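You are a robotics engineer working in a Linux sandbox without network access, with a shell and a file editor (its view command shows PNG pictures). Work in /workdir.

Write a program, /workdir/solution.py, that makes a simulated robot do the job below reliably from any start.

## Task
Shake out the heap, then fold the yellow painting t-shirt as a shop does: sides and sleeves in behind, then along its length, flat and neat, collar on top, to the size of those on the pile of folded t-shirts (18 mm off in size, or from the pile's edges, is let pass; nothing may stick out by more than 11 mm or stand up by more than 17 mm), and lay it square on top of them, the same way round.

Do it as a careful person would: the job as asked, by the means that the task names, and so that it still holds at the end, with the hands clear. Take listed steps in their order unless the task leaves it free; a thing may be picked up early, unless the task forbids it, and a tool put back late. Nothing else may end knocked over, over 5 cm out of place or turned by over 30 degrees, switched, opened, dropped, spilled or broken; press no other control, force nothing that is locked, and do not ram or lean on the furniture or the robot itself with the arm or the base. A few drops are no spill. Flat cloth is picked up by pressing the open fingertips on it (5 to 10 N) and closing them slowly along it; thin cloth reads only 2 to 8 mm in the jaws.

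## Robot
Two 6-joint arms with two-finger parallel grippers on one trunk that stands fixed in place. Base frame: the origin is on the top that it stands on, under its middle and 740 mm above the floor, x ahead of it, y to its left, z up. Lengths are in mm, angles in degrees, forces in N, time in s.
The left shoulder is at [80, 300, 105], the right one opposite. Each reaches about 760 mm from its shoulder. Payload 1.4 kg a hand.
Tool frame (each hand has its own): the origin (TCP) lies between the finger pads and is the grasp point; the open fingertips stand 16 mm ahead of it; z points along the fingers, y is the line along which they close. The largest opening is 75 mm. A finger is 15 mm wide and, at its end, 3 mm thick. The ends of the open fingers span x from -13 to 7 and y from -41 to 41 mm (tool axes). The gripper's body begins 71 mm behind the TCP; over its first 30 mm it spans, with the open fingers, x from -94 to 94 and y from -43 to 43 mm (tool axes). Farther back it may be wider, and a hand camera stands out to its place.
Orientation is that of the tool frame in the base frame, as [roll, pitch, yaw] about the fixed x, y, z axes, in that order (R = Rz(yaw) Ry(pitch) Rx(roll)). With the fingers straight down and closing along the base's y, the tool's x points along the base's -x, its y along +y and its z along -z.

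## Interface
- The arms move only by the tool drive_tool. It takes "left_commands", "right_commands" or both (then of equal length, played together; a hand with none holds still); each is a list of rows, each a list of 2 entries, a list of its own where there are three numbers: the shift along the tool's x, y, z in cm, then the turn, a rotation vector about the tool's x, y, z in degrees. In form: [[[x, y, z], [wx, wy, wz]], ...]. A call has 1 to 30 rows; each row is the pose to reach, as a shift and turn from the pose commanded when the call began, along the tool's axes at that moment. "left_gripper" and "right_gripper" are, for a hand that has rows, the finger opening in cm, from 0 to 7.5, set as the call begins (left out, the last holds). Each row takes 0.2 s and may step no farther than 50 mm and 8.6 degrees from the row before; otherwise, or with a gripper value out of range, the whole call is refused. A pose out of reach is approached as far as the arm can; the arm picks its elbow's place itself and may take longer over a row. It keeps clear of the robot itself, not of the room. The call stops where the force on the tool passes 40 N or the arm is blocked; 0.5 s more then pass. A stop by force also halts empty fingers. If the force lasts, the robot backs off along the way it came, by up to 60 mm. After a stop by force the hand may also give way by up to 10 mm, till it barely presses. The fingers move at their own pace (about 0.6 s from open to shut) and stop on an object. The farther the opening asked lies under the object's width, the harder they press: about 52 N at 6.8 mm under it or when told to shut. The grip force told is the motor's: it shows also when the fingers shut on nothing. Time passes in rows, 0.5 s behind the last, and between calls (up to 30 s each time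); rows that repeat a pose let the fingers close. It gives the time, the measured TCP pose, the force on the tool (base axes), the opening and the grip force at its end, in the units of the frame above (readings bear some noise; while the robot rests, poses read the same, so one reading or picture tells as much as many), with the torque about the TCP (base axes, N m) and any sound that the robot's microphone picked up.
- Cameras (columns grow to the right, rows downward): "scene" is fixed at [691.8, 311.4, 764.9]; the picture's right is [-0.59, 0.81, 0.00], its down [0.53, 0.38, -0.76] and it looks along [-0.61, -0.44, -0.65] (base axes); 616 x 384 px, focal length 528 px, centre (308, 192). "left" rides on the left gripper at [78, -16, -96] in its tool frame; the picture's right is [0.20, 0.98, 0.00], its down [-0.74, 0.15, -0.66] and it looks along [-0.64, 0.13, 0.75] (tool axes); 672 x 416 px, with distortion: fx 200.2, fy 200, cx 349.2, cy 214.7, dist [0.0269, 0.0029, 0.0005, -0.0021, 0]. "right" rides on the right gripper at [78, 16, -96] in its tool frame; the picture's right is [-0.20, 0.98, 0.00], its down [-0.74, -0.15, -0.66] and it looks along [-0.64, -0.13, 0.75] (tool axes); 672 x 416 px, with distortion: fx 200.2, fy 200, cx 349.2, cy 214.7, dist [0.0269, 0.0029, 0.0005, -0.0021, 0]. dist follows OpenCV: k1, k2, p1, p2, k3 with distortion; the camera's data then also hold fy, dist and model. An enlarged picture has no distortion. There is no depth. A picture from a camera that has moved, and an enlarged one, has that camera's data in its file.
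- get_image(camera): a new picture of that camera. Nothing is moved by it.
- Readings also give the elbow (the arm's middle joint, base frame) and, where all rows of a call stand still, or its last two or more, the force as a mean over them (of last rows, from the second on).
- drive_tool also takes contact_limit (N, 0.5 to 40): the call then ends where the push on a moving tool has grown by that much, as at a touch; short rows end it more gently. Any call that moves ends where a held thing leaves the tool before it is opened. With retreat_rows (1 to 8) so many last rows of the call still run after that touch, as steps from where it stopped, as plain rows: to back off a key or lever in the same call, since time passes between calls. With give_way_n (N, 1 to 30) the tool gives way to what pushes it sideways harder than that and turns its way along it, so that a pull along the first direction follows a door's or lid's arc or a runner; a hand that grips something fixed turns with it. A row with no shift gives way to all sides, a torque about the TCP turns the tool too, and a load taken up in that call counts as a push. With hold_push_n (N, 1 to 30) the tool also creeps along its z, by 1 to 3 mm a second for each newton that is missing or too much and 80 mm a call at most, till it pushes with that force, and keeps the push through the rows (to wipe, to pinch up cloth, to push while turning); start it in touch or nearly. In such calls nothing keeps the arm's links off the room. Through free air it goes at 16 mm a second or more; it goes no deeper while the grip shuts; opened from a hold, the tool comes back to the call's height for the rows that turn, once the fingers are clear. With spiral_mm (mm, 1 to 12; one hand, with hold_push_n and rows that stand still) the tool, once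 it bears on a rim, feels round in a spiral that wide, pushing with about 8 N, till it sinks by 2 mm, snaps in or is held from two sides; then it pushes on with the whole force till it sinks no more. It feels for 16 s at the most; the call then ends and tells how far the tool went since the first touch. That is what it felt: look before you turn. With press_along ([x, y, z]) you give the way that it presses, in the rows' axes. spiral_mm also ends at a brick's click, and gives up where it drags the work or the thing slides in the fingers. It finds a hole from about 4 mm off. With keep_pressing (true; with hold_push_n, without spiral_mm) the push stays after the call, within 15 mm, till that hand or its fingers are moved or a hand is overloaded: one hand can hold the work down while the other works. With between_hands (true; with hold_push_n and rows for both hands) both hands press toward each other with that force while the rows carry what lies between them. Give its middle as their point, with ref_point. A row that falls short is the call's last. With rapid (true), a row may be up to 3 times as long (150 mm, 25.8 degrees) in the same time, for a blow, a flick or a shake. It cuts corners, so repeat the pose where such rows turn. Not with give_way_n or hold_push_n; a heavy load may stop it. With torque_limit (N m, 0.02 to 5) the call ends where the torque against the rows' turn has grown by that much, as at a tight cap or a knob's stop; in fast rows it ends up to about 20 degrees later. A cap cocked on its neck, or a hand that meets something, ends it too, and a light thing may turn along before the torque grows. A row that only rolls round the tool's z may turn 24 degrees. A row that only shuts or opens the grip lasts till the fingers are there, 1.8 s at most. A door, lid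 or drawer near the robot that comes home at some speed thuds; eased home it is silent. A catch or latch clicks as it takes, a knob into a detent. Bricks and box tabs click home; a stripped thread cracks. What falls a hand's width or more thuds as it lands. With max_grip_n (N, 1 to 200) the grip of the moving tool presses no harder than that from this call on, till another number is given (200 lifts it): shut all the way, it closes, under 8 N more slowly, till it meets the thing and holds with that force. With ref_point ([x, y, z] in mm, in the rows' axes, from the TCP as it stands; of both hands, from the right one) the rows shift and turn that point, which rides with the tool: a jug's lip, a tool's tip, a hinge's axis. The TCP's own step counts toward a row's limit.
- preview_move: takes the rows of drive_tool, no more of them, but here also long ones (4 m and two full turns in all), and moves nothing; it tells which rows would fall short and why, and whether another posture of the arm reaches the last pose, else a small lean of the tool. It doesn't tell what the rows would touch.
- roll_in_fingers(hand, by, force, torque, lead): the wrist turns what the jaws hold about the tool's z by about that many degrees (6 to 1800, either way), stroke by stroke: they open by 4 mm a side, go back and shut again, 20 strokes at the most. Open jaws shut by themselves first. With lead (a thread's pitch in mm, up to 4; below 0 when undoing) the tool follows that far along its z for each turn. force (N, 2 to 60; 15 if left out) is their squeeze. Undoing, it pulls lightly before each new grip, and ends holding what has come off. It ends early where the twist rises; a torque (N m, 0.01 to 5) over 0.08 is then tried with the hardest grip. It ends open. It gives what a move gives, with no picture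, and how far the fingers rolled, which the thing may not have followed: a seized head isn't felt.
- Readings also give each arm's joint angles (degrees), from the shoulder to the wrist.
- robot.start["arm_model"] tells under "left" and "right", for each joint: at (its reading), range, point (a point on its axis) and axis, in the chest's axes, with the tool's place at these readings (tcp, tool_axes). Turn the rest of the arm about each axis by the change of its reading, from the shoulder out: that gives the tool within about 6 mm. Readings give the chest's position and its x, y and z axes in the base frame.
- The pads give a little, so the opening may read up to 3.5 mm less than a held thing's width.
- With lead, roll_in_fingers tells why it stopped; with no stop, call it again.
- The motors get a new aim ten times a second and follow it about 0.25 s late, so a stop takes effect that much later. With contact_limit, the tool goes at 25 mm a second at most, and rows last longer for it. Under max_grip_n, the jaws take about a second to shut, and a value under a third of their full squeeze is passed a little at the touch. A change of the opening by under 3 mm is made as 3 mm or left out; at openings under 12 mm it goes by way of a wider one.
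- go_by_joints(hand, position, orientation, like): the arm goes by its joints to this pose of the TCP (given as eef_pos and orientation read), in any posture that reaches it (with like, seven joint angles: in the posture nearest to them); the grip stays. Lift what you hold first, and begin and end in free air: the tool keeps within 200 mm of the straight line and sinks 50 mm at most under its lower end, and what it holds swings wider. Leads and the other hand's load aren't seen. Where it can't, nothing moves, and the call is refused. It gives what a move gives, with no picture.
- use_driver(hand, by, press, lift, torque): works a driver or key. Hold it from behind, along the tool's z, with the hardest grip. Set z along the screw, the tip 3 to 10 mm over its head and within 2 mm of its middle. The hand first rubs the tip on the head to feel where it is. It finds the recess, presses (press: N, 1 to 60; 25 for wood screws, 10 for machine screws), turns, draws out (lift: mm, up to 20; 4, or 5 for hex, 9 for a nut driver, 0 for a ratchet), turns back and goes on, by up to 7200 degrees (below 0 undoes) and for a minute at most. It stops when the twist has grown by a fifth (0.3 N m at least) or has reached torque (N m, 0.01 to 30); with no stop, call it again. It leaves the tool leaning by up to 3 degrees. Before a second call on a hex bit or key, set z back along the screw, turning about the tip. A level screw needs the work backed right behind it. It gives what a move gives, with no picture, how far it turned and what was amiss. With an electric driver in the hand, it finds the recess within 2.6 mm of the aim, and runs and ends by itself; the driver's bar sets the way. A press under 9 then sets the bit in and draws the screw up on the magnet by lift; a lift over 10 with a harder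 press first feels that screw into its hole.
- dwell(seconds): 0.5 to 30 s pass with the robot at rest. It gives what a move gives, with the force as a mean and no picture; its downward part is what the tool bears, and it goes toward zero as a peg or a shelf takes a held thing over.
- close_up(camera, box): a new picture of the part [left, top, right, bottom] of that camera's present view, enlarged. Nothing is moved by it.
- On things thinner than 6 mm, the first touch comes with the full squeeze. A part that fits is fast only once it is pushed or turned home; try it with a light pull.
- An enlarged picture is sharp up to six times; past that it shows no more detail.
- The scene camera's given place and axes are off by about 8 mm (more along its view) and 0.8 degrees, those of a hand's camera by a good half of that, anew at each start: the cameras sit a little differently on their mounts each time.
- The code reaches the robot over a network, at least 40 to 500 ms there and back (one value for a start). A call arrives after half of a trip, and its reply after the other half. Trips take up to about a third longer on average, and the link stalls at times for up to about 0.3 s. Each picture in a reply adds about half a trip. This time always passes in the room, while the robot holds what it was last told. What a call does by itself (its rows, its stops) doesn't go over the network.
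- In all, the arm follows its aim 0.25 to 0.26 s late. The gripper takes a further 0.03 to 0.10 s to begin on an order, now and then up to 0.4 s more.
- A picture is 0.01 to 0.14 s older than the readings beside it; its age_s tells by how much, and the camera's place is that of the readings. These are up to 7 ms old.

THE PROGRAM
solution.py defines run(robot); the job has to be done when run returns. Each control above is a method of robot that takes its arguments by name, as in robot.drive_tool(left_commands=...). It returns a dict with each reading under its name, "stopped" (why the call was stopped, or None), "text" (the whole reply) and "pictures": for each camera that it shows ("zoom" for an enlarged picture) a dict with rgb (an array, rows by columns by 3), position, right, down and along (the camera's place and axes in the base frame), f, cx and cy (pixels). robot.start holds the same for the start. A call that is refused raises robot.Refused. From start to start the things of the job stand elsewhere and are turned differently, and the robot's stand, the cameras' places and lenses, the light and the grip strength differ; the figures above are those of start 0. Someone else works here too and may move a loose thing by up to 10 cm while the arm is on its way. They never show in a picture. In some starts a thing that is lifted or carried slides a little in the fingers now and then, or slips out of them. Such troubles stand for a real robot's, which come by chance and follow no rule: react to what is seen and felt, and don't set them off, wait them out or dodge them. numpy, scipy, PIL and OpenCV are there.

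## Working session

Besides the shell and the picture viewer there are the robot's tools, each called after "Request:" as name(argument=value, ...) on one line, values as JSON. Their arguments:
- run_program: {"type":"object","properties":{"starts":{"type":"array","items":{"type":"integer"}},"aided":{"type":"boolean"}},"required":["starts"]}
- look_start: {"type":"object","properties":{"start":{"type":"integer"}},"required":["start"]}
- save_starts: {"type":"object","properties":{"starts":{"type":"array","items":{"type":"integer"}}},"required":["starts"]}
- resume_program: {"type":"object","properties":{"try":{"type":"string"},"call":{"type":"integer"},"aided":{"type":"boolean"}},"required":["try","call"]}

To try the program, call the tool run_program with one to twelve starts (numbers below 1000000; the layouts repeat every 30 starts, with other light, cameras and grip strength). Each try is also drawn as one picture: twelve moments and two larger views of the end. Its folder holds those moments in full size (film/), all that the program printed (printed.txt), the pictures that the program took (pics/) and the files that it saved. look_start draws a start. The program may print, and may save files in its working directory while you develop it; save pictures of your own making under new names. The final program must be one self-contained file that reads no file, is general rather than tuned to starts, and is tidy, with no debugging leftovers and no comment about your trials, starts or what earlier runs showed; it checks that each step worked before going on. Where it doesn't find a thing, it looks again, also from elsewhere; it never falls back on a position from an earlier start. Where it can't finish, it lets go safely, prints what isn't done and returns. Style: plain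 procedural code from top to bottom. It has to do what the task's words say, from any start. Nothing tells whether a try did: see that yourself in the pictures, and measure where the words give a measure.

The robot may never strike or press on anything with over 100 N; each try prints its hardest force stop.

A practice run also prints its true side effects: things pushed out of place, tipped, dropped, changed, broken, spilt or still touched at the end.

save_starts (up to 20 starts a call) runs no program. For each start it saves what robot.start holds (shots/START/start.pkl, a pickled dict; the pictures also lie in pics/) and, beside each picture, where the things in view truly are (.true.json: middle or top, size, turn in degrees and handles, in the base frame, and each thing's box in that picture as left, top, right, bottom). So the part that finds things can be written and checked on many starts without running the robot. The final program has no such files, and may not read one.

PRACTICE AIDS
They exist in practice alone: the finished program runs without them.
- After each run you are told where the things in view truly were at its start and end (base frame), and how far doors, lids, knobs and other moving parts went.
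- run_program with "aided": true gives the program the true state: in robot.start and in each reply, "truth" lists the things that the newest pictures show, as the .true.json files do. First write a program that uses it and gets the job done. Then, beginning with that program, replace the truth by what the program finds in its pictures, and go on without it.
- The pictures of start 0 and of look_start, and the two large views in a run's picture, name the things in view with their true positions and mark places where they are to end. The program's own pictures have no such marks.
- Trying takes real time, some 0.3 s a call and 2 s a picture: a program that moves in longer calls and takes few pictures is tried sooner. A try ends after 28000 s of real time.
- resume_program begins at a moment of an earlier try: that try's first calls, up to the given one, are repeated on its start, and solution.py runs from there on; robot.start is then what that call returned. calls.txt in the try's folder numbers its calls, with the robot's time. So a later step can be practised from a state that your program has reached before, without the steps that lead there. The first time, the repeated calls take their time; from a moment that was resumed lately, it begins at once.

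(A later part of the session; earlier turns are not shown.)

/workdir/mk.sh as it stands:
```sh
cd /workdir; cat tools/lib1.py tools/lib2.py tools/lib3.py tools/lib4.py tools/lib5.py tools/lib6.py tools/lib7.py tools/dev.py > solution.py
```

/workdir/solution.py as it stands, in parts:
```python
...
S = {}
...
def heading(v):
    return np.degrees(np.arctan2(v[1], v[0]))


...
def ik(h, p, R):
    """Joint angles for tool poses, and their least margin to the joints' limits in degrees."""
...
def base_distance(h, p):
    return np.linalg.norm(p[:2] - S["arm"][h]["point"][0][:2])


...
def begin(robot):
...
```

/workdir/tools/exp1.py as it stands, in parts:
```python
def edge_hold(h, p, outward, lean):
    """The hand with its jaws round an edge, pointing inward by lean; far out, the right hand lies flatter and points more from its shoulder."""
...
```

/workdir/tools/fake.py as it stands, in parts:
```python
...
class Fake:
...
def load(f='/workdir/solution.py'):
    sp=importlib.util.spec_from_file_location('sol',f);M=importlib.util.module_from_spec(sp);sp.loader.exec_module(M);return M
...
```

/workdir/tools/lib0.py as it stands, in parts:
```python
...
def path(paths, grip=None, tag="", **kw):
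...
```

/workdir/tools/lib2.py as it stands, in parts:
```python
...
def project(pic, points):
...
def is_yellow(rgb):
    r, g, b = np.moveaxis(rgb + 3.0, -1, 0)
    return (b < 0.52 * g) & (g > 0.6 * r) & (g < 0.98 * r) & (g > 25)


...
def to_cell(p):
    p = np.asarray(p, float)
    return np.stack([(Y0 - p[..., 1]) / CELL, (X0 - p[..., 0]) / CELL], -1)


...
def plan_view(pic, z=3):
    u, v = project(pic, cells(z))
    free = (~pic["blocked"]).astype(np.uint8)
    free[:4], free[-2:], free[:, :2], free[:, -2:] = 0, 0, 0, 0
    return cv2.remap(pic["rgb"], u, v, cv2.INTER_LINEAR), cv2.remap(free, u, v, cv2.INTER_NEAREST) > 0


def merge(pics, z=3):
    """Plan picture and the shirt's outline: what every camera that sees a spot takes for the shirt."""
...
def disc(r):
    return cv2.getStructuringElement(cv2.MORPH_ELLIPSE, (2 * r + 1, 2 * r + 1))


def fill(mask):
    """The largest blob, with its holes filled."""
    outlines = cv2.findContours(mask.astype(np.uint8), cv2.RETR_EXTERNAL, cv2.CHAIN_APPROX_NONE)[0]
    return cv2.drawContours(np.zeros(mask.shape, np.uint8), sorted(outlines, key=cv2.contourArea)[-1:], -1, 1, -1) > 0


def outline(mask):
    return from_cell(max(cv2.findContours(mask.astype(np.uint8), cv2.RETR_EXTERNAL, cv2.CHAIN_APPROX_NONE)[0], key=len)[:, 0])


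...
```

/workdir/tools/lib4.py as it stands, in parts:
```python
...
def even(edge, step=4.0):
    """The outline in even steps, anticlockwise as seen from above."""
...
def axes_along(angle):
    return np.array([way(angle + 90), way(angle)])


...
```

```bash
cd /workdir; cat tools/exp_base.py tools/exp1.py; cat /tmp/reg.py; cat tools/dry.py; cat /tmp/dryx.py; cat tools/snaps.py; ls tools; ls; ls tries 2>/dev/null | tail -20
```

```text
def resume_setup(robot, src):
    import glob, re
    begin(robot)
    for l in open(src + "/log.txt"):
        if l.startswith("offsets"):
            S["offsets"][l.split()[1]] = np.radians([float(x) for x in re.findall(r"-?\d+\.\d*", l)])
    pic, (p, R) = prepare("left", robot.get_image(camera="left")["pictures"]["left"]), pose("left")
    S["mount"] = dict(pic, position=R.T @ (pic["position"] - p), axes=R.T @ pic["axes"])
    pics, _, box = pickle.load(open(sorted(glob.glob(src + "/*_pile.pkl"))[-1], "rb"))
    seen = pickle.load(open(sorted(glob.glob(src + "/*_pile.pkl"))[-2], "rb"))[2]
    mask = footprint(pics, is_red, PILE_TOP - 12)
    S.update(pile=box, pile_seen_from=seen, pile_reach=corner_reach(mask, box), pile_edge=box[0][1] - box[2] @ np.abs(box[1][:, 1]))
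    pics = pickle.load(open(sorted(glob.glob(src + "/*[0-9]_length.pkl"))[-1], "rb"))[0]
    return merge(pics, 15)[1]


def snap(name):
    ims = [S["robot"].get_image(camera=h)["pictures"][h]["rgb"] for h in HANDS]
    S["k"] = S.get("k", 0) + 1
    cv2.imwrite("snap%d_%s.png" % (S["k"], name), np.hstack(ims)[..., ::-1])


def edge_hold(h, p, outward, lean):
    """The hand with its jaws round an edge, pointing inward by lean; far out, the right hand lies flatter and points more from its shoulder."""
    for s in np.linspace(0, 1, 21):
        d = way(heading(outward) - 45 * s)
        R = leaning(heading(d) + (90 if h == "right" else -90), -(lean + min(2 * s, 1) * (86 - lean)) * d)
        if h == "left" or ik(h, p - TIP * R[:, 2], tool_error(h, joints(h)).T @ R)[1] > 8:
            break
    return p, R


def scoop(mask, box, at_v=-42, lean=55, width=42, depth=26):
    centre, (across, along), half = box
    u, v = in_frame(even(outline(mask), 2), box)
    floor = {h: 0 for h in HANDS}

    def at(out, z, opening=width):
        stations = {}
        for h, s in zip(HANDS, (1, -1)):
            c = np.r_[-s * across * np.cos(np.radians(lean)), np.sin(np.radians(lean))]
            p = np.r_[centre + s * (side_at(u, v, s, at_v, 15) + out) * across + at_v * along, z + floor[h]]
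            stations[h] = edge_hold(h, p + (opening / 2 + 2) * c, s * across, lean)
        return stations
    swing_to(at(14, 70), grip=width, hold=1, tag="over")
    step_through(at(14, 30), at(14, 10), at(14, 3), at(14, -2), at(14, -5), tag="feel")
    floor = {h: fingertips(h)[2] - at(0, 0)[h][0][2] for h in HANDS}
    log("floor", floor)
    step_through(at(14, 4), *[at(out, 3) for out in np.linspace(6, -depth, 5)], tag="scoop")
    snap("scooped")
    step_through(*[at(-depth, 1, w) for w in np.linspace(width, 12, 6)[1:]], grip=0, max_grip_n=45, tag="shut")
    snap("shut")
    return all(holds(h) for h in HANDS)


def ease(x, a, b):
    s = np.clip((x - a) / (b - a), 0, 1)
    return s * s * (3 - 2 * s)


def carry(box, at_v=-42):
    centre, axes, half = S["pile"]
    span = np.linalg.norm(fingertips("left") - fingertips("right"))
    log("carry", "span", round(span), "width", 2 * box[2][0])

    def at(s, z, out=0, dv=0):
        across = way(heading(box[1][0]) + s * (heading(axes[0]) - heading(box[1][0])))
        middle = box[0] + s * (centre + 4 * axes[0] - box[0]) + (at_v + dv) * way(heading(across) - 90)
        lean = {"left": 55 - 40 * min(1, s / 0.6), "right": 55 + 15 * s}
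        return {h: edge_hold(h, np.r_[middle + k * (span / 2 + out) * across, z], k * across, lean[h]) for h, k in zip(HANDS, (1, -1))}
    move(at(0, 60, 2), at(0.05, 130, 3, 10), at(0.2, 198, 3, 30), step=28, tag="lift")
    snap("lift")
    move(*[at(s, 198, 3, 30 + 65 * s) for s in np.linspace(0.3, 1, 8)], step=30, tag="carry")
    snap("carry")
    move(at(1, 176, 3, 95), at(1, 155, 3, 64), step=15, tag="lower")
    snap("lower")
    move(at(1, 125, 3, 34), at(1, 95, 3, 14), at(1, 70, 3, 3), at(1, 56, 3), step=15, tag="lower")
    snap("down")
    still(HANDS, 1, grip=26, tag="open")
    move(at(1, 66, 15), at(1, 80, 40), at(1, 135, 50), step=25, tag="off")


def run(robot):
    mask = resume_setup(robot, "/workdir/runs/025_start%d" % start_no())
    box = fit_box(mask)
    if scoop(mask, box):
        carry(box)
    stand_aside("right")
    S["name"] = "dragged"
    look_on_pile()
import sys,glob,pickle,numpy as np,cv2
sys.path.insert(0,'/workdir/tools');import fake
M=fake.load()
def offset(pics,z=4):
    views=[M.plan_view(p,z) for p in pics]
    own=[M.fill(M.is_yellow(rgb.astype(float))&free) for rgb,free in views]
    free=cv2.erode(np.uint8(views[0][1]&views[1][1]),M.disc(8))>0
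    sd=[cv2.distanceTransform(np.uint8(~m),cv2.DIST_L2,5)-cv2.distanceTransform(np.uint8(m),cv2.DIST_L2,5) for m in own]
    sd=[cv2.GaussianBlur(s,(0,0),1.5) for s in sd]
    edge=M.even(M.outline(own[0]),4);c=M.to_cell(edge);ok=free[np.int32(c[:,1]),np.int32(c[:,0])]&(edge[:,0]<540)
    n=np.roll(edge,-2,0)-np.roll(edge,2,0);n=np.c_[n[:,1],-n[:,0]];n/=np.linalg.norm(n,axis=1)[:,None]
    edge,n=edge[ok],n[ok];x=np.zeros(2)
    for it in range(8):
        c=np.float32(M.to_cell(edge+x));c0=np.float32(M.to_cell(edge))
        r=2*(cv2.remap(sd[1],c[None],None,cv2.INTER_LINEAR)[0]-cv2.remap(sd[0],c0[None],None,cv2.INTER_LINEAR)[0])
        w=1/(1+(r/(8 if it<4 else 4))**2)
        x-=np.linalg.solve(n.T@(n*w[:,None])+np.eye(2),n.T@(w*r))
    return x,np.median(abs(r)),len(r)
if __name__=='__main__':
  for d in sorted(glob.glob('/workdir/runs/%s_start*'%sys.argv[1])):
    s=d.split('/')[-1]
    for f in sorted(glob.glob(d+'/*.pkl')):
        name=f.split('/')[-1][3:-4]
        if name in('in','top','side','body','sleeve','sides','length'):
            pics=pickle.load(open(f,'rb'))[0];x,r,n=offset(pics,{'body':8,'sleeve':10,'sides':10,'length':15}.get(name,4))
            s+=' %s(%.0f,%.0f)'%(name[:5],*x)
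    print(s)
  print([p['position'].round() for p in pics])
"""dry run of the whole job with recorded or drawn pictures"""
import sys,os,pickle,numpy as np,cv2,glob
sys.path.insert(0,'/workdir/tools');import fake
n=sys.argv[1];os.makedirs(f'/tmp/f_start{n}',exist_ok=True);os.chdir(f'/tmp/f_start{n}');os.system('rm -f *')
M=fake.load();F=fake.Fake(M,int(n)%30);M.S['dry']=1
def L(f):
    d=pickle.load(open('/workdir/runs/'+f+'.pkl','rb'));return (d[3],None) if 'st_' in f else (d[0],d[2])
G=lambda p:[f.split('runs/')[1][:-4] for f in sorted(glob.glob('/workdir/runs/'+p))]
seq=(sys.argv[2:] and sum([G(a) for a in sys.argv[2:]],[]) or [])+G('021_start29/0[1-6]*.pkl')+['021_start29/06_body','021_start29/06_body','021_start29/07_st_sides','021_start29/09_st_length']
state=dict(k=0);c,ang=pickle.load(open('/tmp/piles.pkl','rb'))[int(n)%30]
p0,R0=np.array(F.start['left_eef_pos']),M.Rot.from_euler('xyz',F.start['left_orientation'],degrees=True).as_matrix()
def photo(h):
    q=M.joints(h)
    for Q in (M.OVERVIEW,M.CLOSE):
        if np.abs(q-Q[h]).max()<5 and np.abs(M.joints('right')-Q['right']).max()<5:
            k=state['k'];state['k']+=h=='right';pics,held=L(seq[min(k,len(seq)-1)])
            if held: M.S['held']=held
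            if h=='left': M.log('## picture',seq[min(k,len(seq)-1)])
            return pics[h=='right']
    pic=M.prepare(h,F.start['pictures'][h]);p,R=M.pose(h)
    pic=dict(pic,position=p+R@R0.T@(pic['position']-p0),axes=R@R0.T@pic['axes'],rgb=np.full((416,672,3),150,np.uint8))
    if h=='left':
        yellow=M.S.get('dragged')
        t=np.linspace(-1,1,20);e=np.vstack([np.c_[t,0*t+1],np.c_[0*t+1,-t],np.c_[-t,0*t-1],np.c_[0*t-1,t]])*([107.5,122] if not yellow else [100,106])
        u,v=M.project(pic,np.c_[c+e@[M.way(ang+90),M.way(ang)],np.full(80,57 if yellow else 32)])
        cv2.fillPoly(pic['rgb'],[np.int32(np.round(np.c_[u,v]))],(220,170,60) if yellow else (190,70,60))
    return pic
M.photo=photo
d=M.drag_on
def drag(*a): r=d(*a);M.S['dragged']=1;return r
M.drag_on=drag
so=M.spread_out
def spread(g,*a):
    r=so(g,*a);k=seq[min(state['k'],len(seq)-1)].split('_')[-1];return k if k in('in','out') else 'out' if k=='side' else r
M.spread_out=spread
M.run(F);print(n,'clock',F.r['clock'],c,ang)
import sys,os,pickle,numpy as np,cv2
sys.path.insert(0,'/workdir/tools');import fake
n=sys.argv[1];os.makedirs(f'/tmp/f_start{n}',exist_ok=True);os.chdir(f'/tmp/f_start{n}');os.system('rm -f *')
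M=fake.load();F=fake.Fake(M,int(n)%30);M.S['dry']=1
M.run(F);print(open('log.txt').read())
import sys,glob,cv2,numpy as np
d=sorted(glob.glob('/workdir/runs/%s_*'%sys.argv[1]))[0]
ims=[]
for f in sorted(glob.glob(d+'/snap*.png')):
    im=cv2.imread(f);im=np.hstack([im[20:380,100:600],im[20:380,772:1272]]);im=cv2.resize(im,None,fx=.8,fy=.8,interpolation=cv2.INTER_AREA)
    cv2.putText(im,f.split('/')[-1],(2,14),0,.5,(0,0,255),1);ims.append(im)
e=[cv2.resize(cv2.imread(f),(350,288),interpolation=cv2.INTER_CUBIC) for f in sorted(glob.glob(d+'/[0-9][0-9]_*.png'))]
for i in range(0,len(e),2):
    c=np.zeros((288,800,3),np.uint8)
    for j,x in enumerate(e[i:i+2]): c[:,400*j:400*j+350]=x
    ims.append(c)
if len(ims)%2: ims.append(ims[0]*0)
cv2.imwrite('/workdir/view/a.png',np.vstack([np.hstack(ims[i:i+2]) for i in range(0,len(ims),2)]))
data.py
dev.py
dry.py
exp.py
exp010.py
exp013.py
exp015.py
exp018.py
exp019.py
exp020.py
exp021.py
exp1.py
exp_base.py
fake.py
hang.py
hang2.py
kin.py
last.sh
lib0.py
lib1.py
lib2.py
lib3.py
lib4.py
lib5.py
lib6.py
lib7.py
manh.py
mkpk.py
mont.py
old
ov.py
pstat.py
pv.py
sheet.py
snaps.py
st.py
sv.py
transl.py
views.py
views2.py
views3.py
zz.py
mk.sh
pics
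runs
shots
solution.py
start0
tools
view
```

```bash
cd /workdir; ls runs | tail -40; cat runs/028*/log.txt | cut -c1-260; cat shots/0/pics/*left*.true.json | head -80
```

```text
022_start0
023_start34
023_start35
023_start36
023_start37
023_start38
023_start39
023_start40
023_start41
023_start42
023_start43
023_start44
023_start46
024_start11
024_start13
024_start34
024_start35
024_start36
024_start38
024_start39
024_start4
024_start5
024_start6
024_start8
024_start9
025_start47
025_start48
025_start49
025_start50
025_start51
025_start53
025_start54
025_start55
025_start56
025_start57
025_start58
025_start59
026_start59
027_start59
028_start59
over t=358.6/3 | l [314 102  98] e[0 2 0]/0 tilt54 F[-4  0  0] o41.6 g0 | r [ 313 -124   95] e[-2  2  3]/1 tilt55 F[-1  0  0] o42.0 g0 c181 
feel t=360.1/4 | l [311 101  26] e[ 3  3 -3]/1 tilt54 F[ 0 -1  3] o41.6 g0 | r [ 313 -123   29] e[-3  1 -6]/2 tilt57 F[-1 -7 10] o41.6 g0 c180 
floor {'left': np.float64(-2.2633483509254226), 'right': np.float64(0.8754976981897009)}
scoop t=361.9/10 | l [313  62  31] e[ 0  2 -2]/0 tilt54 F[ 4 -1 -1] o41.6 g0 | r [315 -84  31] e[-4  2  1]/0 tilt55 F[-1 -1  1] o42.0 g0 c102 
shut t=364.1/28 | l [312  68  19] e[ 1  5 -5]/1 tilt55 F[1 0 2] o5.2 g51 | r [315 -89  20] e[-4 -1 -3]/1 tilt57 F[3 1 1] o8.0 g42 c113 
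carry span 130 width 200.6651423028381
lift t=366.4/47 | l [332 144 212] e[ 2  3 -2]/1 tilt41 F[-4  0 -3] o5.2 g51 | r [347 -13 205] e[-5  0  2]/1 tilt58 F[-4  0 -1] o7.7 g41 c115 
carry t=370.2/73 | l [357 459 212] e[1 6 1]/2 tilt22 F[-1 -4 -2] o4.9 g50 | r [406 316 192] e[-4  1  7]/1 tilt87 F[-1  2  0] o7.0 g44 c108 
lower t=371.9/87 | l [331 451 172] e[ 0  5 -1]/1 tilt15 F[-3 -2 -3] o4.9 g50 | r [381 306 151] e[-5  2  6]/1 tilt80 F[ 8 10 -1] o7.0 g44 c110 
lower t=374.2/107 | l [271 433  72] e[ 1  6 -1]/1 tilt15 F[2 1 4] o4.9 g50 | r [324 291  62] e[-6  0 -1]/1 tilt72 F[-2 -2  3] o7.0 g44 c108 
open t=375.4/118 | l [270 434  72] e[2 5 0]/1 tilt14 F[2 1 1] o25.9 g0 | r [323 292  67] e[-5 -1 -6]/2 tilt72 F[1 2 3] o25.9 g0 c108 
off t=376.9/126 | l [255 482 150] e[2 0 1]/0 tilt12 F[-1 -1 -1] o25.9 g0 | r [337 244 134] e[-6  2  6]/1 tilt71 F[-2 -1 -2] o26.2 g0 c196 
aside t=380.1/128 | r [ 385 -448  326] e[-3 -2  0]/0 tilt45 F[ 3 -1  4] o74.9 g0 c534 
pile t=382.1/129 | l [307 333 316] e[-1  2  1]/0 tilt42 F[0 2 2] o74.5 g0 c477 
pile t=384.0/131 | l [409 552 285] e[ 2 -2 -1]/0 tilt34 F[-2 -1 -1] o74.5 g0 c548 
ONPILE dragged [[10, -13], [5, 0], [-7, 10], [3, 2]] size [198 222] off [-3 -5] 4.6 out [6. 6.]
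   T [[266, 321, 52], [254, 360, 55], [284, 439, 62], [326, 331, 51]] [231, 333, 43] 0.26 87.0
   TC [[-89, 114], [113, 89], [98, -104], [-98, -99]] red [334.0, 371.0, 31.0] 16.0 top 87.0
{"time_s": 0.0, "things": [{"name": "yellow painting t-shirt", "centre": [245.0, 61.0, 35.0], "corners": [[330.0, 23.0, 10.0], [313.0, 170.0, 4.0], [145.0, 90.0, 6.0], [179.0, -37.0, 10.0]], "top_z": 128.0, "own_corners": [[250.0, 142.0, 2.0], [268.0, 66.0, 1.0], [147.0, 44.0, 1.0], [318.0, 122.0, 3.0]], "lies_open": 0.17, "neck": [192.0, -30.0, 2.0]}, {"name": "folded red t-shirt", "centre": [357.0, 412.0, 31.0], "size": [215.0, 244.0, 21.0], "yaw": 97.0, "tilt": 0, "foot_top_z": [21.0, 41.0], "box": [367, -22, 732, 223]}, {"name": "folded blue t-shirt", "centre": [345.0, 401.0, 10.0], "size": [215.0, 244.0, 21.0], "yaw": 95.0, "tilt": 0, "foot_top_z": [-2.0, 22.0], "box": [359, 0, 381, 193]}]}
```

```bash
cd /workdir; cat tools/sheet.py tools/fake.py; cat /tmp/sub.py; grep -h -E "ONPILE|TC|PACKET|STRIP" runs/025_start*/log.txt | cut -c1-240; python /tmp/reg.py 025
```

```text
"""sheet.py run [starts] : one row of plan views per start"""
import sys,glob,cv2,numpy as np,os
run=sys.argv[1];W=int(os.environ.get('W',200));first=int(os.environ.get('F',0));last=int(os.environ.get('L',99))
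ds=sorted(glob.glob(f'/workdir/runs/{run}_start*'),key=lambda d:int(d.split('start')[-1].split('_')[0]))
if sys.argv[2:]: ds=[d for d in ds if d.split('start')[-1].split('_')[0] in sys.argv[2:]]
rows=[]
for d in ds:
    fs=sorted(glob.glob(d+'/[0-9][0-9]_*.png'));fs=fs[first:last]
    r=[]
    for f in fs:
        im=cv2.imread(f);im=cv2.resize(im,(W,int(W*.825)),interpolation=cv2.INTER_AREA)
        cv2.putText(im,d.split('start')[-1]+' '+os.path.basename(f)[:-4],(2,11),0,.4,(0,0,0),3);cv2.putText(im,d.split('start')[-1]+' '+os.path.basename(f)[:-4],(2,11),0,.4,(255,255,255),1);r.append(im)
    rows.append(r)
if os.environ.get('C'):
    c=int(os.environ['C']);a=sum(rows,[]);rows=[a[i:i+c] for i in range(0,len(a),c)]
n=max(map(len,rows));z=np.zeros((int(W*.825),W,3),np.uint8)
cv2.imwrite('/workdir/view/a.png',np.vstack([np.hstack(r+[z]*(n-len(r))) for r in rows if r]))
"""Kinematic stand-in for the robot, only to catch slips in the code before a real try."""
import pickle,numpy as np,sys,importlib.util,os
from scipy.spatial.transform import Rotation as Rot
class Refused(Exception):pass
class Fake:
    Refused=Refused
    def __init__(s,M,n):
        s.M=M;s.k=0;s.pk=[];s.start=pickle.load(open(f'/workdir/shots/{n}/start.pkl','rb'));s.r=dict(s.start)
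        import json;s.start['truth']=s.r['truth']=json.load(open(f'/workdir/shots/{n}/pics/000_scene.true.json'))['things']
        s.c={h:(np.array(s.r[h+'_eef_pos']),Rot.from_euler('xyz',s.r[h+'_orientation'],degrees=True).as_matrix()) for h in('left','right')}
    def drive_tool(s,**k):
        s.r=dict(s.r);lim=3 if k.get('rapid') else 1;n=0
        for h in('left','right'):
            rows=k.get(h+'_commands')
            if rows is None: continue
            assert 1<=len(rows)<=30;n=len(rows)
            p0,R0=s.c[h];pp,RR=p0,R0
            for d,w in rows:
                p=p0+R0@np.array(d)*10;R=R0@Rot.from_rotvec(w,degrees=True).as_matrix()
                if np.linalg.norm(p-pp)>50*lim or np.degrees(Rot.from_matrix(RR.T@R).magnitude())>8.6*lim: raise Refused('step %s %.1f %.1f'%(h,np.linalg.norm(p-pp),np.degrees(Rot.from_matrix(RR.T@R).magnitude())))
                pp,RR=p,R;q,miss=s.M.ik(h,p,R);miss=3-miss
                if miss>3: print('   reach',h,p.round(),round(miss),q.round())
            s.c[h]=(pp,RR);pp=pp.copy();pp[1]-=(8*(1 if h=='left' else -1) if abs(pp[1]+40)>175 and s.r[h+'_opening']<10 and pp[2]>300 else 0);s.r[h+'_eef_pos']=pp.tolist();s.r[h+'_orientation']=Rot.from_matrix(RR).as_euler('xyz',degrees=True).tolist();s.r[h+'_joint angles']=np.insert(q,2,0).tolist()
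            if h+'_gripper' in k: s.r[h+'_opening']=max(4,k[h+'_gripper']*10)
        s.r['clock']+=n*.2+.8
        return s.r
    def get_image(s,camera):
        if s.pk:
            pics,T=pickle.load(open(s.pk[min(s.k//2,len(s.pk)-1)],'rb'))[:2];s.k+=1;s.r['truth']=T;s.pic=pics[camera=='right']
        return dict(s.r,pictures={camera:s.start['pictures'][camera]})
    def close_up(s,camera,box): return dict(s.r,pictures={'zoom':s.start['pictures'][camera]})
    def dwell(s,seconds): return s.r
def load(f='/workdir/solution.py'):
    sp=importlib.util.spec_from_file_location('sol',f);M=importlib.util.module_from_spec(sp);sp.loader.exec_module(M);return M
if __name__=='__main__':
    for n in sys.argv[1:]:
        os.makedirs(f'/tmp/f_start{n}',exist_ok=True);os.chdir(f'/tmp/f_start{n}');os.system('rm -f *')
        M=load();F=Fake(M,int(n)%30);
        if os.environ.get('PK'):
            import glob;files=sorted(f for f in glob.glob(os.environ['PK']+'/*.pkl') if 'zoom' not in f)
            def photo(h): F.pk=files;F.get_image(h);M.S['last']['truth']=F.r['truth'];return F.pic
            M.photo=photo
        M.run(F);print(n,'clock',F.r['clock'])
def sub(p,pairs):
    s=open(p).read()
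    for a,b in pairs:
        assert s.count(a)==1,(p,a,s.count(a))
        s=s.replace(a,b)
    open(p,'w').write(s)
STRIP [398 -52] 1 [188 253] [  7. 213.]
PACKET [356 -61] -3 [224 241] [9. 7.] 444.0
ONPILE dragged [[12, -44], [45, 24], [0, 2], [26, -26]] size [206 246] off [-29   4] 83.1 out [31. 23.]
   TC [[-104, 149], [114, 55], [62, -112], [-205, 31]] red [377.0, 331.0, 31.0] -4.0 top 87.0
ONPILE patted [[16, -37], [44, 25], [0, 1], [23, -25]] size [200 258] off [-26   3] 85.2 out [36. 16.]
   TC [[-108, 148], [121, 44], [61, -112], [-205, 30]] red [377.0, 331.0, 31.0] -4.0 top 79.0
STRIP [408 -16] -10 [212 268] [  8. 205.]
PACKET [347 -14] -14 [219 233] [6. 7.] 572.0
ONPILE dragged [[25, -4], [13, 8], [14, 6], [-2, 6]] size [223 239] off [5 0] -1.2 out [7. 5.]
   TC [[94, 96], [99, -85], [-122, -103], [-124, 116]] red [383.0, 402.0, 31.0] -11.0 top 88.0
ONPILE patted [[23, 2], [9, 11], [13, 3], [-1, 6]] size [222 239] off [5 1] -0.1 out [3. 7.]
   TC [[99, 95], [99, -85], [-122, -103], [-123, 119]] red [383.0, 402.0, 31.0] -11.0 top 79.0
STRIP [384 -10] -2 [196 248] [ 12. 206.]
PACKET [367  -8] -4 [206 223] [6. 5.] 576.0
ONPILE dragged [[31, 15], [-1, 35], [12, -19], [-6, -26]] size [227 222] off [11 22] 9.8 out [7. 9.]
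   TC [[-88, 143], [117, 118], [104, -70], [-95, -69]] red [365.0, 423.0, 31.0] 19.0 top 82.0
ONPILE patted [[33, 15], [-2, 27], [12, -12], [-4, -22]] size [227 228] off [12 21] 10.3 out [ 5. 10.]
   TC [[-88, 143], [120, 120], [105, -76], [-96, -70]] red [365.0, 422.0, 31.0] 19.0 top 77.0
STRIP [389 -23] 3 [195 249] [  4. 206.]
PACKET [343 -27] 0 [183 233] [11.  8.] 276.0
ONPILE dragged [[-25, -41], [45, -3], [-39, -47], [50, -24]] size [212 204] off [-46   1] 28.9 out [29. 13.]
   TC [[-129, 124], [78, 45], [32, -76], [-150, -73]] red [392.0, 405.0, 31.0] 7.0 top 91.0
ONPILE patted [[-22, -39], [46, -7], [-21, -34], [48, -4]] size [214 229] off [-48  -7] 35.4 out [29. 10.]
   TC [[-131, 129], [70, 53], [26, -86], [-157, -83]] red [391.0, 408.0, 31.0] 5.0 top 79.0
STRIP [396  -1] 1 [191 259] [ 14. 209.]
PACKET [354  -9] -1 [200 230] [1. 6.] 520.0
ONPILE dragged [[-2, 3], [35, 1], [-11, -37], [36, -11]] size [221 207] off [-19   9] 4.8 out [19. 13.]
   TC [[-123, 107], [48, 122], [105, -39], [-148, -52]] red [334.0, 375.0, 31.0] 17.0 top 99.0
ONPILE patted [[0, 7], [27, 9], [-8, -25], [41, -5]] size [220 217] off [-18   9] 6.4 out [20. 14.]
   TC [[-126, 121], [56, 119], [108, -42], [-151, -51]] red [334.0, 375.0, 31.0] 17.0 top 84.0
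025_start47 in(10,4) side(3,3) in(4,7)
025_start48 in(7,3) side(8,3) side(8,5) in(7,5) top(8,5) in(8,1) body(8,4)
025_start49 in(-9,2) top(-10,6) in(-9,3) top(-10,3) in(-10,6) body(-10,4)
025_start50 in(-5,9) side(-7,9) side(-6,8) in(-7,11) top(-5,6) in(-6,8) body(-5,6) sleev(-6,4) sides(-4,9) lengt(-2,13)
025_start51 in(-7,5) side(-7,2) in(-7,5) top(-9,1) in(-7,2) body(-5,1) sleev(-6,3) sides(-7,4) lengt(-6,3)
025_start53 in(14,10) side(2,1) in(-1,7) top(10,4) in(14,10) body(-2,6)
025_start54 in(-6,10) in(1,7) side(-3,7) in(-8,5) in(-6,11) top(-5,6) in(1,6) body(-7,5)
025_start55 in(-4,-0) in(-6,0) side(-0,-3) side(-1,-2) in(-4,-1) top(-1,-1)
025_start56 in(-9,2) side(-2,-4) side(-5,-3) in(-9,-2) top(-5,-3)
025_start57 in(-1,1) side(-5,-1) in(-1,3) top(-2,-1) in(1,0) body(-7,-2) sleev(-5,-3) sides(-3,-2) lengt(-2,-0)
025_start58 in(7,17) side(-2,8) side(-2,3) in(-2,15) top(2,11) in(9,13) body(-7,16) sleev(-5,16) sides(-5,15) lengt(-8,18)
025_start59 in(-4,5) in(-6,7) side(-3,5) in(-3,6) top(-3,4) in(-5,5) body(-4,2) sleev(-4,0) sides(-2,0) lengt(-2,4)
[array([312., 137., 433.]), array([ 307., -208.,  429.])]
```

```bash
cd /workdir; cat > /tmp/v1.py <<'E'
import sys,glob,pickle,numpy as np,cv2
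sys.path.insert(0,'/workdir/tools');import fake
M=fake.load()
rows=[]
for s in (58,50,53):
    f=sorted(glob.glob('/workdir/runs/025_start%d/*_body.pkl'%s))[0]
    pics=pickle.load(open(f,'rb'))[0]
    rows.append(np.hstack([M.plan_view(p,0)[0][...,::-1] for p in pics]))
cv2.imwrite('/workdir/view/a.png',np.vstack(rows))
E
python /tmp/v1.py
```

```text
(no output)
```

View /workdir/view/a.png

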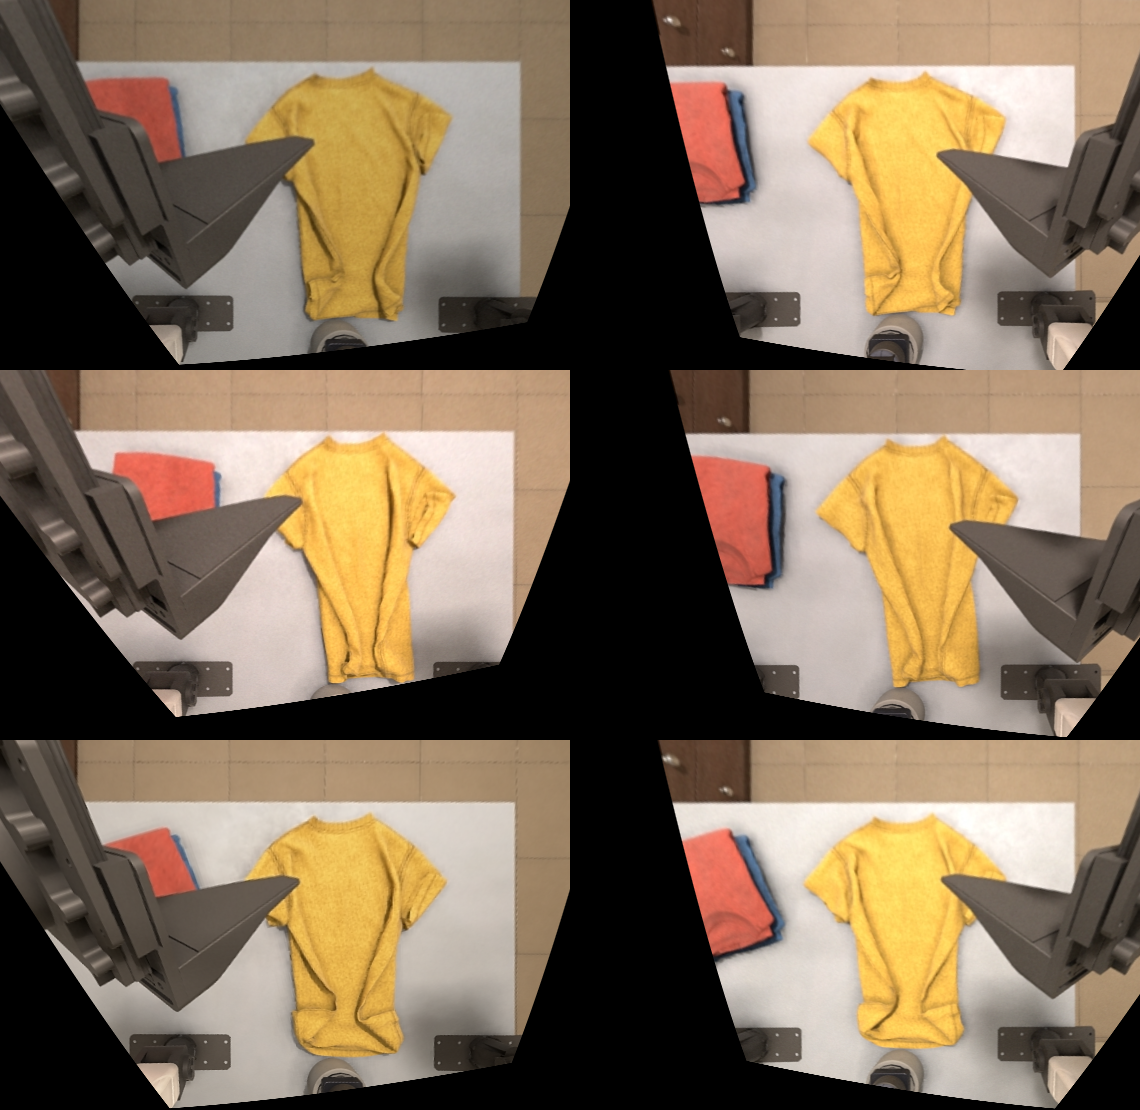

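```bash
cd /workdir; cat > /tmp/v2.py <<'E'
import sys,glob,pickle,numpy as np,cv2
sys.path.insert(0,'/workdir/tools');import fake
M=fake.load()
def offs(pics,z):
    views=[M.plan_view(p,z) for p in pics]
    own=[M.fill(M.is_yellow(rgb.astype(float))&free) for rgb,free in views]
    free=cv2.erode(np.uint8(views[0][1]&views[1][1]),M.disc(10))>0
    sd=M.CELL*(cv2.distanceTransform(np.uint8(~own[1]),cv2.DIST_L2,5)-cv2.distanceTransform(np.uint8(own[1]),cv2.DIST_L2,5))
    edge=M.even(M.outline(own[0]),3);c=np.int32(np.round(M.to_cell(edge)))
    n=np.roll(edge,-3,0)-np.roll(edge,3,0);n=np.c_[n[:,1],-n[:,0]];n/=np.linalg.norm(n,axis=1)[:,None]
    ok=free[c[:,1],c[:,0]]&(edge[:,0]<545)
    r=sd[c[:,1],c[:,0]];out=[]
    for k in (0,1):
        sel=[ok&(s*n[:,k]>.93) for s in (-1,1)]
        out.append(np.diff([np.median(r[q]) for q in sel])[0]/-2 if min(q.sum() for q in sel)>20 else np.nan)
    return out
rows=[]
for d in sorted(glob.glob('/workdir/runs/025_start*')):
    s=d.split('/')[-1]
    for f in sorted(glob.glob(d+'/*.pkl')):
        name=f.split('/')[-1][3:-4]
        if name in('in','top','side','body','sleeve','sides','length'):
            pics=pickle.load(open(f,'rb'))[0];x=offs(pics,{'body':8,'sleeve':10,'sides':10,'length':15}.get(name,4))
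            s+=' %s(%.0f,%.0f)'%(name[:5],*x)
    print(s)
for s in (50,51,57,58,59):
    r=[]
    for nm,z in (('body',8),('sides',13),('length',15)):
        f=sorted(glob.glob('/workdir/runs/025_start%d/[0-9][0-9]_%s.pkl'%(s,nm)))[-1]
        pics=pickle.load(open(f,'rb'))[0]
        rgb,mask=M.merge(pics,z);cv2.polylines(rgb,[np.int32(M.to_cell(M.outline(mask)))],True,(255,0,0),1)
        r.append(rgb[50:325,205:480,::-1])
    rows.append(np.vstack(r))
cv2.imwrite('/workdir/view/a.png',np.hstack(rows))
E
python /tmp/v2.py
```

```text
025_start47 in(6,2) side(4,nan) in(6,8)
025_start48 in(8,5) side(9,3) side(9,4) in(7,6) top(9,nan) in(nan,3) body(7,5)
025_start49 in(nan,6) top(-11,nan) in(-9,4) top(-10,nan) in(nan,7) body(-10,6)
025_start50 in(nan,8) side(-8,8) side(-8,8) in(-6,10) top(-4,nan) in(nan,8) body(-6,6) sleev(-7,4) sides(-4,10) lengt(-4,nan)
025_start51 in(-7,5) side(-8,nan) in(-7,5) top(nan,nan) in(nan,nan) body(-7,-0) sleev(-7,1) sides(-7,4) lengt(-7,2)
025_start53 in(nan,7) side(5,nan) in(6,11) top(nan,nan) in(nan,10) body(7,7)
025_start54 in(-3,7) in(-4,6) side(-2,nan) in(-3,6) in(-2,5) top(-3,nan) in(nan,2) body(-0,6)
025_start55 in(nan,nan) in(nan,-2) side(-1,nan) side(-1,nan) in(nan,-2) top(-1,-0)
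025_start56 in(nan,1) side(-4,-4) side(-3,nan) in(-5,-2) top(nan,nan)
025_start57 in(nan,2) side(-7,nan) in(-4,1) top(nan,nan) in(nan,-1) body(-3,-2) sleev(-2,-4) sides(-1,-4) lengt(-3,-0)
025_start58 in(nan,17) side(0,20) side(-3,nan) in(2,16) top(-2,nan) in(nan,15) body(1,16) sleev(3,14) sides(1,14) lengt(-3,22)
025_start59 in(-5,6) in(nan,6) side(-4,nan) in(-4,6) top(nan,nan) in(nan,5) body(-5,4) sleev(-5,1) sides(-3,-0) lengt(-3,6)
```

View /workdir/view/a.png

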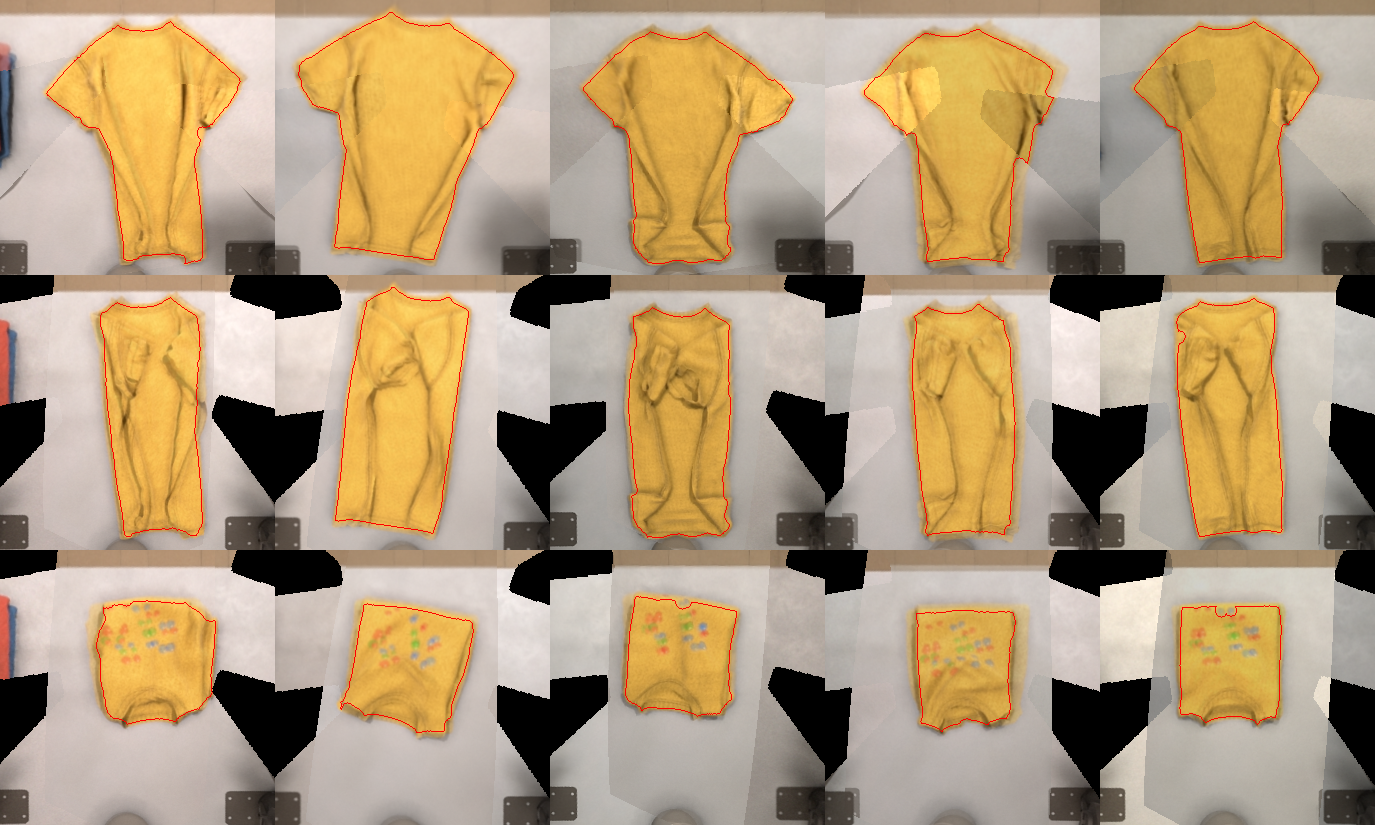

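```bash
cd /workdir; cat > /tmp/v3.py <<'E'
import sys,glob,pickle,numpy as np,cv2
sys.path.insert(0,'/workdir/tools');import fake
M=fake.load()
rows=[]
for s in (50,57,59):
    f=sorted(glob.glob('/workdir/runs/025_start%d/*_pile.pkl'%s))[-1]
    pics,T,box=pickle.load(open(f,'rb'))
    t=[x for x in T if 'red' in x['name']][0];print(t,box)
    ax=M.axes_along(t['yaw']-90);c=np.array(t['centre'][:2])
    g=np.arange(-150,150,.75)
    P=np.concatenate([c-g[:,None,None]*ax[1]-g[None,:,None]*ax[0],np.full((400,400,1),31.)],2)
    r=[]
    for p in pics:
        u,v=M.project(p,P);im=cv2.remap(p['rgb'],u,v,cv2.INTER_CUBIC)[...,::-1].copy()
        cv2.rectangle(im,(int(200-107.5/.75),int(200-122/.75)),(int(200+107.5/.75),int(200+122/.75)),(255,255,255),1);r.append(im)
    rows.append(np.vstack(r))
cv2.imwrite('/workdir/view/a.png',np.hstack(rows))
E
python /tmp/v3.py
```

```text
{'name': 'folded red t-shirt', 'centre': [377.0, 331.0, 31.0], 'size': [215.0, 244.0, 21.0], 'yaw': 86.0, 'tilt': 0, 'foot_top_z': [21.0, 41.0]} (array([379.53613412, 324.45894295]), array([[ 0.05638104,  0.99840932],
       [ 0.99840932, -0.05638104]]), array([ 99.93810068, 116.50678723]))
{'name': 'folded red t-shirt', 'centre': [368.0, 417.0, 31.0], 'size': [215.0, 244.0, 21.0], 'yaw': 107.0, 'tilt': 0, 'foot_top_z': [21.0, 41.0]} (array([371.81314724, 427.05709863]), array([[-0.30964503,  0.95085223],
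       [ 0.95085223,  0.30964503]]), array([101.9908644 , 114.80342505]))
{'name': 'folded red t-shirt', 'centre': [334.0, 375.0, 31.0], 'size': [215.0, 244.0, 21.0], 'yaw': 106.0, 'tilt': 0, 'foot_top_z': [21.0, 41.0]} (array([334.44120588, 378.54201556]), array([[-0.2964732 ,  0.95504117],
       [ 0.95504117,  0.2964732 ]]), array([ 97.80408373, 115.07081062]))
```

View /workdir/view/a.png

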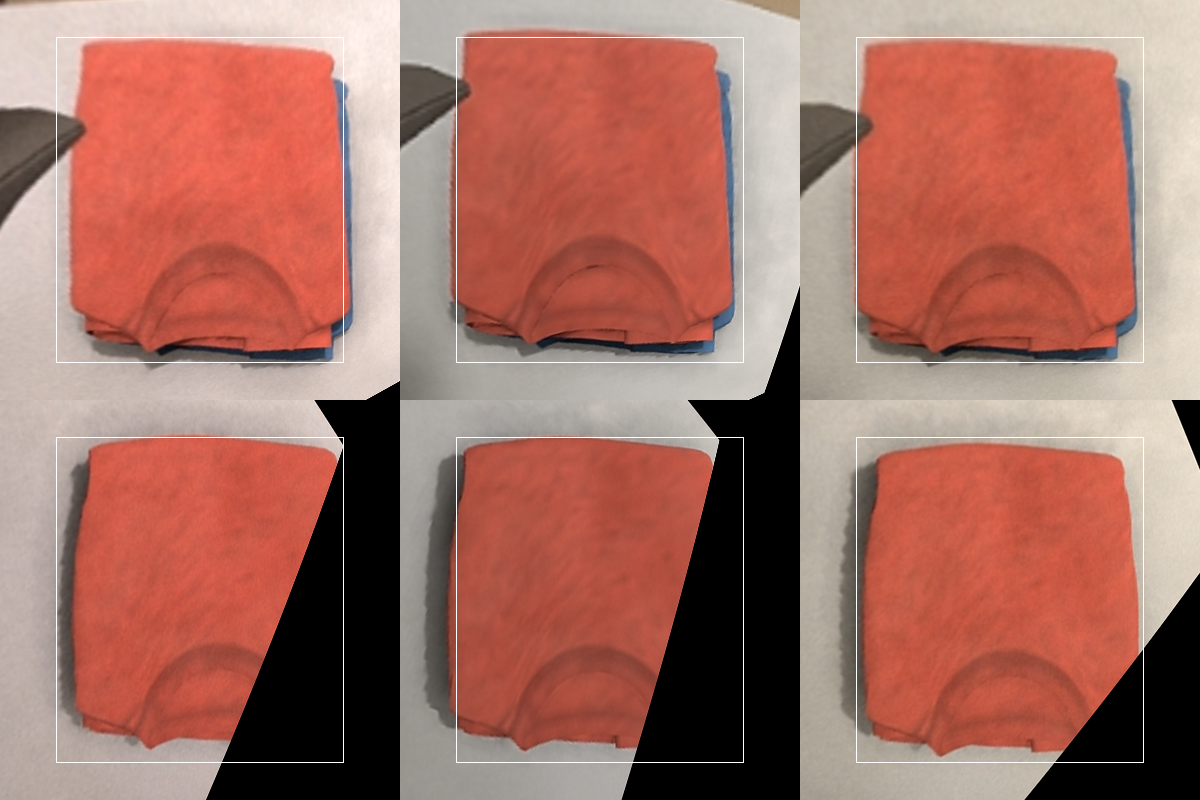

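```bash
cd /workdir; sh mk.sh; cat tools/exp_base.py tools/exp1.py >> solution.py; cat > /tmp/r1.py <<'E'
import sys,glob,pickle,numpy as np,cv2,os
sys.path.insert(0,'/workdir/tools');import fake
os.makedirs('/tmp/f_start0',exist_ok=True);os.chdir('/tmp/f_start0')
M=fake.load();F=fake.Fake(M,0);M.begin(F)
piles=pickle.load(open('/tmp/piles.pkl','rb'))
for n in range(30):
    c,ang=piles[n];ax=M.axes_along(ang);s='%2d %s %3d'%(n,np.int32(c),ang)
    for z,dv in((198,108),(125,40),(56,0)):
        p=np.r_[c+[68,-42+dv]@ax,z];best=0
        for lean in range(0,61,5):
            _,R=M.edge_hold('left',p,ax[0],lean);q,m=M.ik('left',p-16*R[:,2],R)
            if m>6: best=lean
        pr=np.r_[c+[-68,-42+dv]@ax,z];_,R=M.edge_hold('right',pr,-ax[0],70);q,m=M.ik('right',pr-16*R[:,2],R)
        s+=' | L%2d R d%3d m%3.0f lean%2.0f tw%3.0f'%(best,M.base_distance('right',pr),m,np.degrees(np.arccos(-R[2,2])),M.heading(R[:2,2])-ang-90)
    print(s)
print(M.S['arm']['left']['range'])
E
python /tmp/r1.py; python tools/snaps.py 028
```

```text
 0 [357 412]   7 | L 0 R d750 m 11 lean86 tw-27 | L 0 R d712 m 11 lean75 tw -7 | L25 R d691 m 18 lean70 tw -0
 1 [322 417]   8 | L 0 R d739 m 10 lean84 tw-20 | L 0 R d703 m 14 lean73 tw -5 | L25 R d683 m 28 lean70 tw -0
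 2 [346 387]  -4 | L 0 R d705 m 13 lean75 tw -7 | L 0 R d679 m 36 lean70 tw  0 | L20 R d666 m 38 lean70 tw  0
 3 [324 383]  -7 | L 0 R d687 m 13 lean70 tw -0 | L 0 R d665 m 37 lean70 tw -0 | L20 R d656 m 35 lean70 tw -0
 4 [377 358]  -9 | L 0 R d689 m 14 lean72 tw -2 | L 0 R d664 m 39 lean70 tw  0 | L20 R d653 m 37 lean70 tw  0
 5 [380 424]  -1 | L 0 R d759 m 10 lean86 tw-25 | L 0 R d728 m 12 lean75 tw -7 | L15 R d712 m 17 lean70 tw -0
 6 [323 410]  -8 | L 0 R d709 m 15 lean73 tw -5 | L 0 R d690 m 36 lean70 tw -0 | L15 R d682 m 34 lean70 tw -0
 7 [367 352]  -3 | L 0 R d688 m 11 lean73 tw -5 | L 0 R d657 m 42 lean70 tw -0 | L25 R d641 m 40 lean70 tw -0
 8 [331 463]   1 | L 0 R d773 m  7 lean86 tw-45 | L 0 R d745 m  9 lean76 tw -9 | L15 R d731 m 14 lean72 tw -2
 9 [368 426]   4 | L 0 R d763 m  9 lean86 tw-31 | L 0 R d727 m 11 lean76 tw -9 | L20 R d709 m 11 lean70 tw -0
10 [310 400]  10 | L 0 R d722 m 14 lean83 tw-18 | L 0 R d683 m  8 lean70 tw -0 | L30 R d663 m 39 lean70 tw -0
11 [336 338]  -2 | L 0 R d661 m 15 lean70 tw -0 | L 0 R d631 m 42 lean70 tw -0 | L30 R d616 m 40 lean70 tw -0
12 [330 361] -11 | L 0 R d664 m 33 lean70 tw  0 | L 0 R d647 m 36 lean70 tw  0 | L20 R d639 m 34 lean70 tw  0
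13 [368 339] -13 | L 0 R d662 m 32 lean70 tw  0 | L 0 R d642 m 37 lean70 tw  0 | L20 R d634 m 35 lean70 tw  0
14 [336 415]   3 | L 0 R d736 m 13 lean83 tw-18 | L 0 R d704 m 14 lean72 tw -2 | L20 R d687 m 34 lean70 tw -0
15 [329 342]  27 | L 0 R d708 m 11 lean86 tw-29 | L25 R d652 m 10 lean76 tw -9 | L55 R d620 m  8 lean70 tw  0
16 [325 445] -16 | L 0 R d730 m 11 lean73 tw -4 | L 0 R d722 m 27 lean70 tw  0 | L10 R d721 m 30 lean70 tw  0
17 [357 429]   4 | L 0 R d760 m 10 lean86 tw-29 | L 0 R d725 m 14 lean76 tw -9 | L20 R d707 m 14 lean70 tw -0
18 [343 411]  -7 | L 0 R d720 m  9 lean75 tw -7 | L 0 R d699 m 29 lean70 tw -0 | L15 R d689 m 36 lean70 tw -0
19 [339 429]  -6 | L 0 R d736 m 10 lean78 tw-11 | L 0 R d714 m 17 lean70 tw -0 | L15 R d704 m 36 lean70 tw -0
20 [378 331]  -4 | L 0 R d675 m 11 lean72 tw -2 | L 0 R d643 m 43 lean70 tw  0 | L25 R d627 m 41 lean70 tw  0
21 [379 379] -11 | L 0 R d705 m 15 lean73 tw -4 | L 0 R d683 m 37 lean70 tw  0 | L15 R d674 m 35 lean70 tw  0
22 [334 450] -21 | L 0 R d732 m  9 lean72 tw -2 | L 0 R d730 m 26 lean70 tw -0 | L10 R d732 m 28 lean70 tw -0
23 [359 364]  21 | L 0 R d733 m 10 lean86 tw-34 | L 5 R d680 m 11 lean78 tw-11 | L45 R d650 m 12 lean72 tw -2
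24 [375 373]   0 | L 0 R d714 m  9 lean78 tw-11 | L 0 R d681 m 21 lean70 tw -0 | L20 R d663 m 42 lean70 tw -0
25 [333 325] -16 | L 0 R d627 m 37 lean70 tw  0 | L 0 R d614 m 34 lean70 tw  0 | L25 R d609 m 32 lean70 tw  0
26 [390 431]   9 | L 0 R d786 m -4 lean86 tw-45 | L 0 R d744 m  9 lean83 tw-18 | L20 R d722 m 13 lean76 tw -9
27 [368 417]  17 | L 0 R d776 m -1 lean86 tw-45 | L 0 R d728 m 13 lean84 tw-20 | L30 R d701 m 12 lean76 tw -9
28 [393 401]   6 | L 0 R d758 m  8 lean86 tw-31 | L 0 R d717 m  9 lean76 tw -9 | L20 R d696 m 10 lean70 tw  0
29 [334 375]  16 | L 0 R d721 m 11 lean86 tw-22 | L 5 R d674 m  9 lean73 tw -4 | L40 R d649 m 27 lean70 tw  0
[[-148.  173.]
 [ -88.  118.]
 [   2.  175.]
 [ -88.   88.]
 [   2.  178.]
 [-118.  118.]]
```

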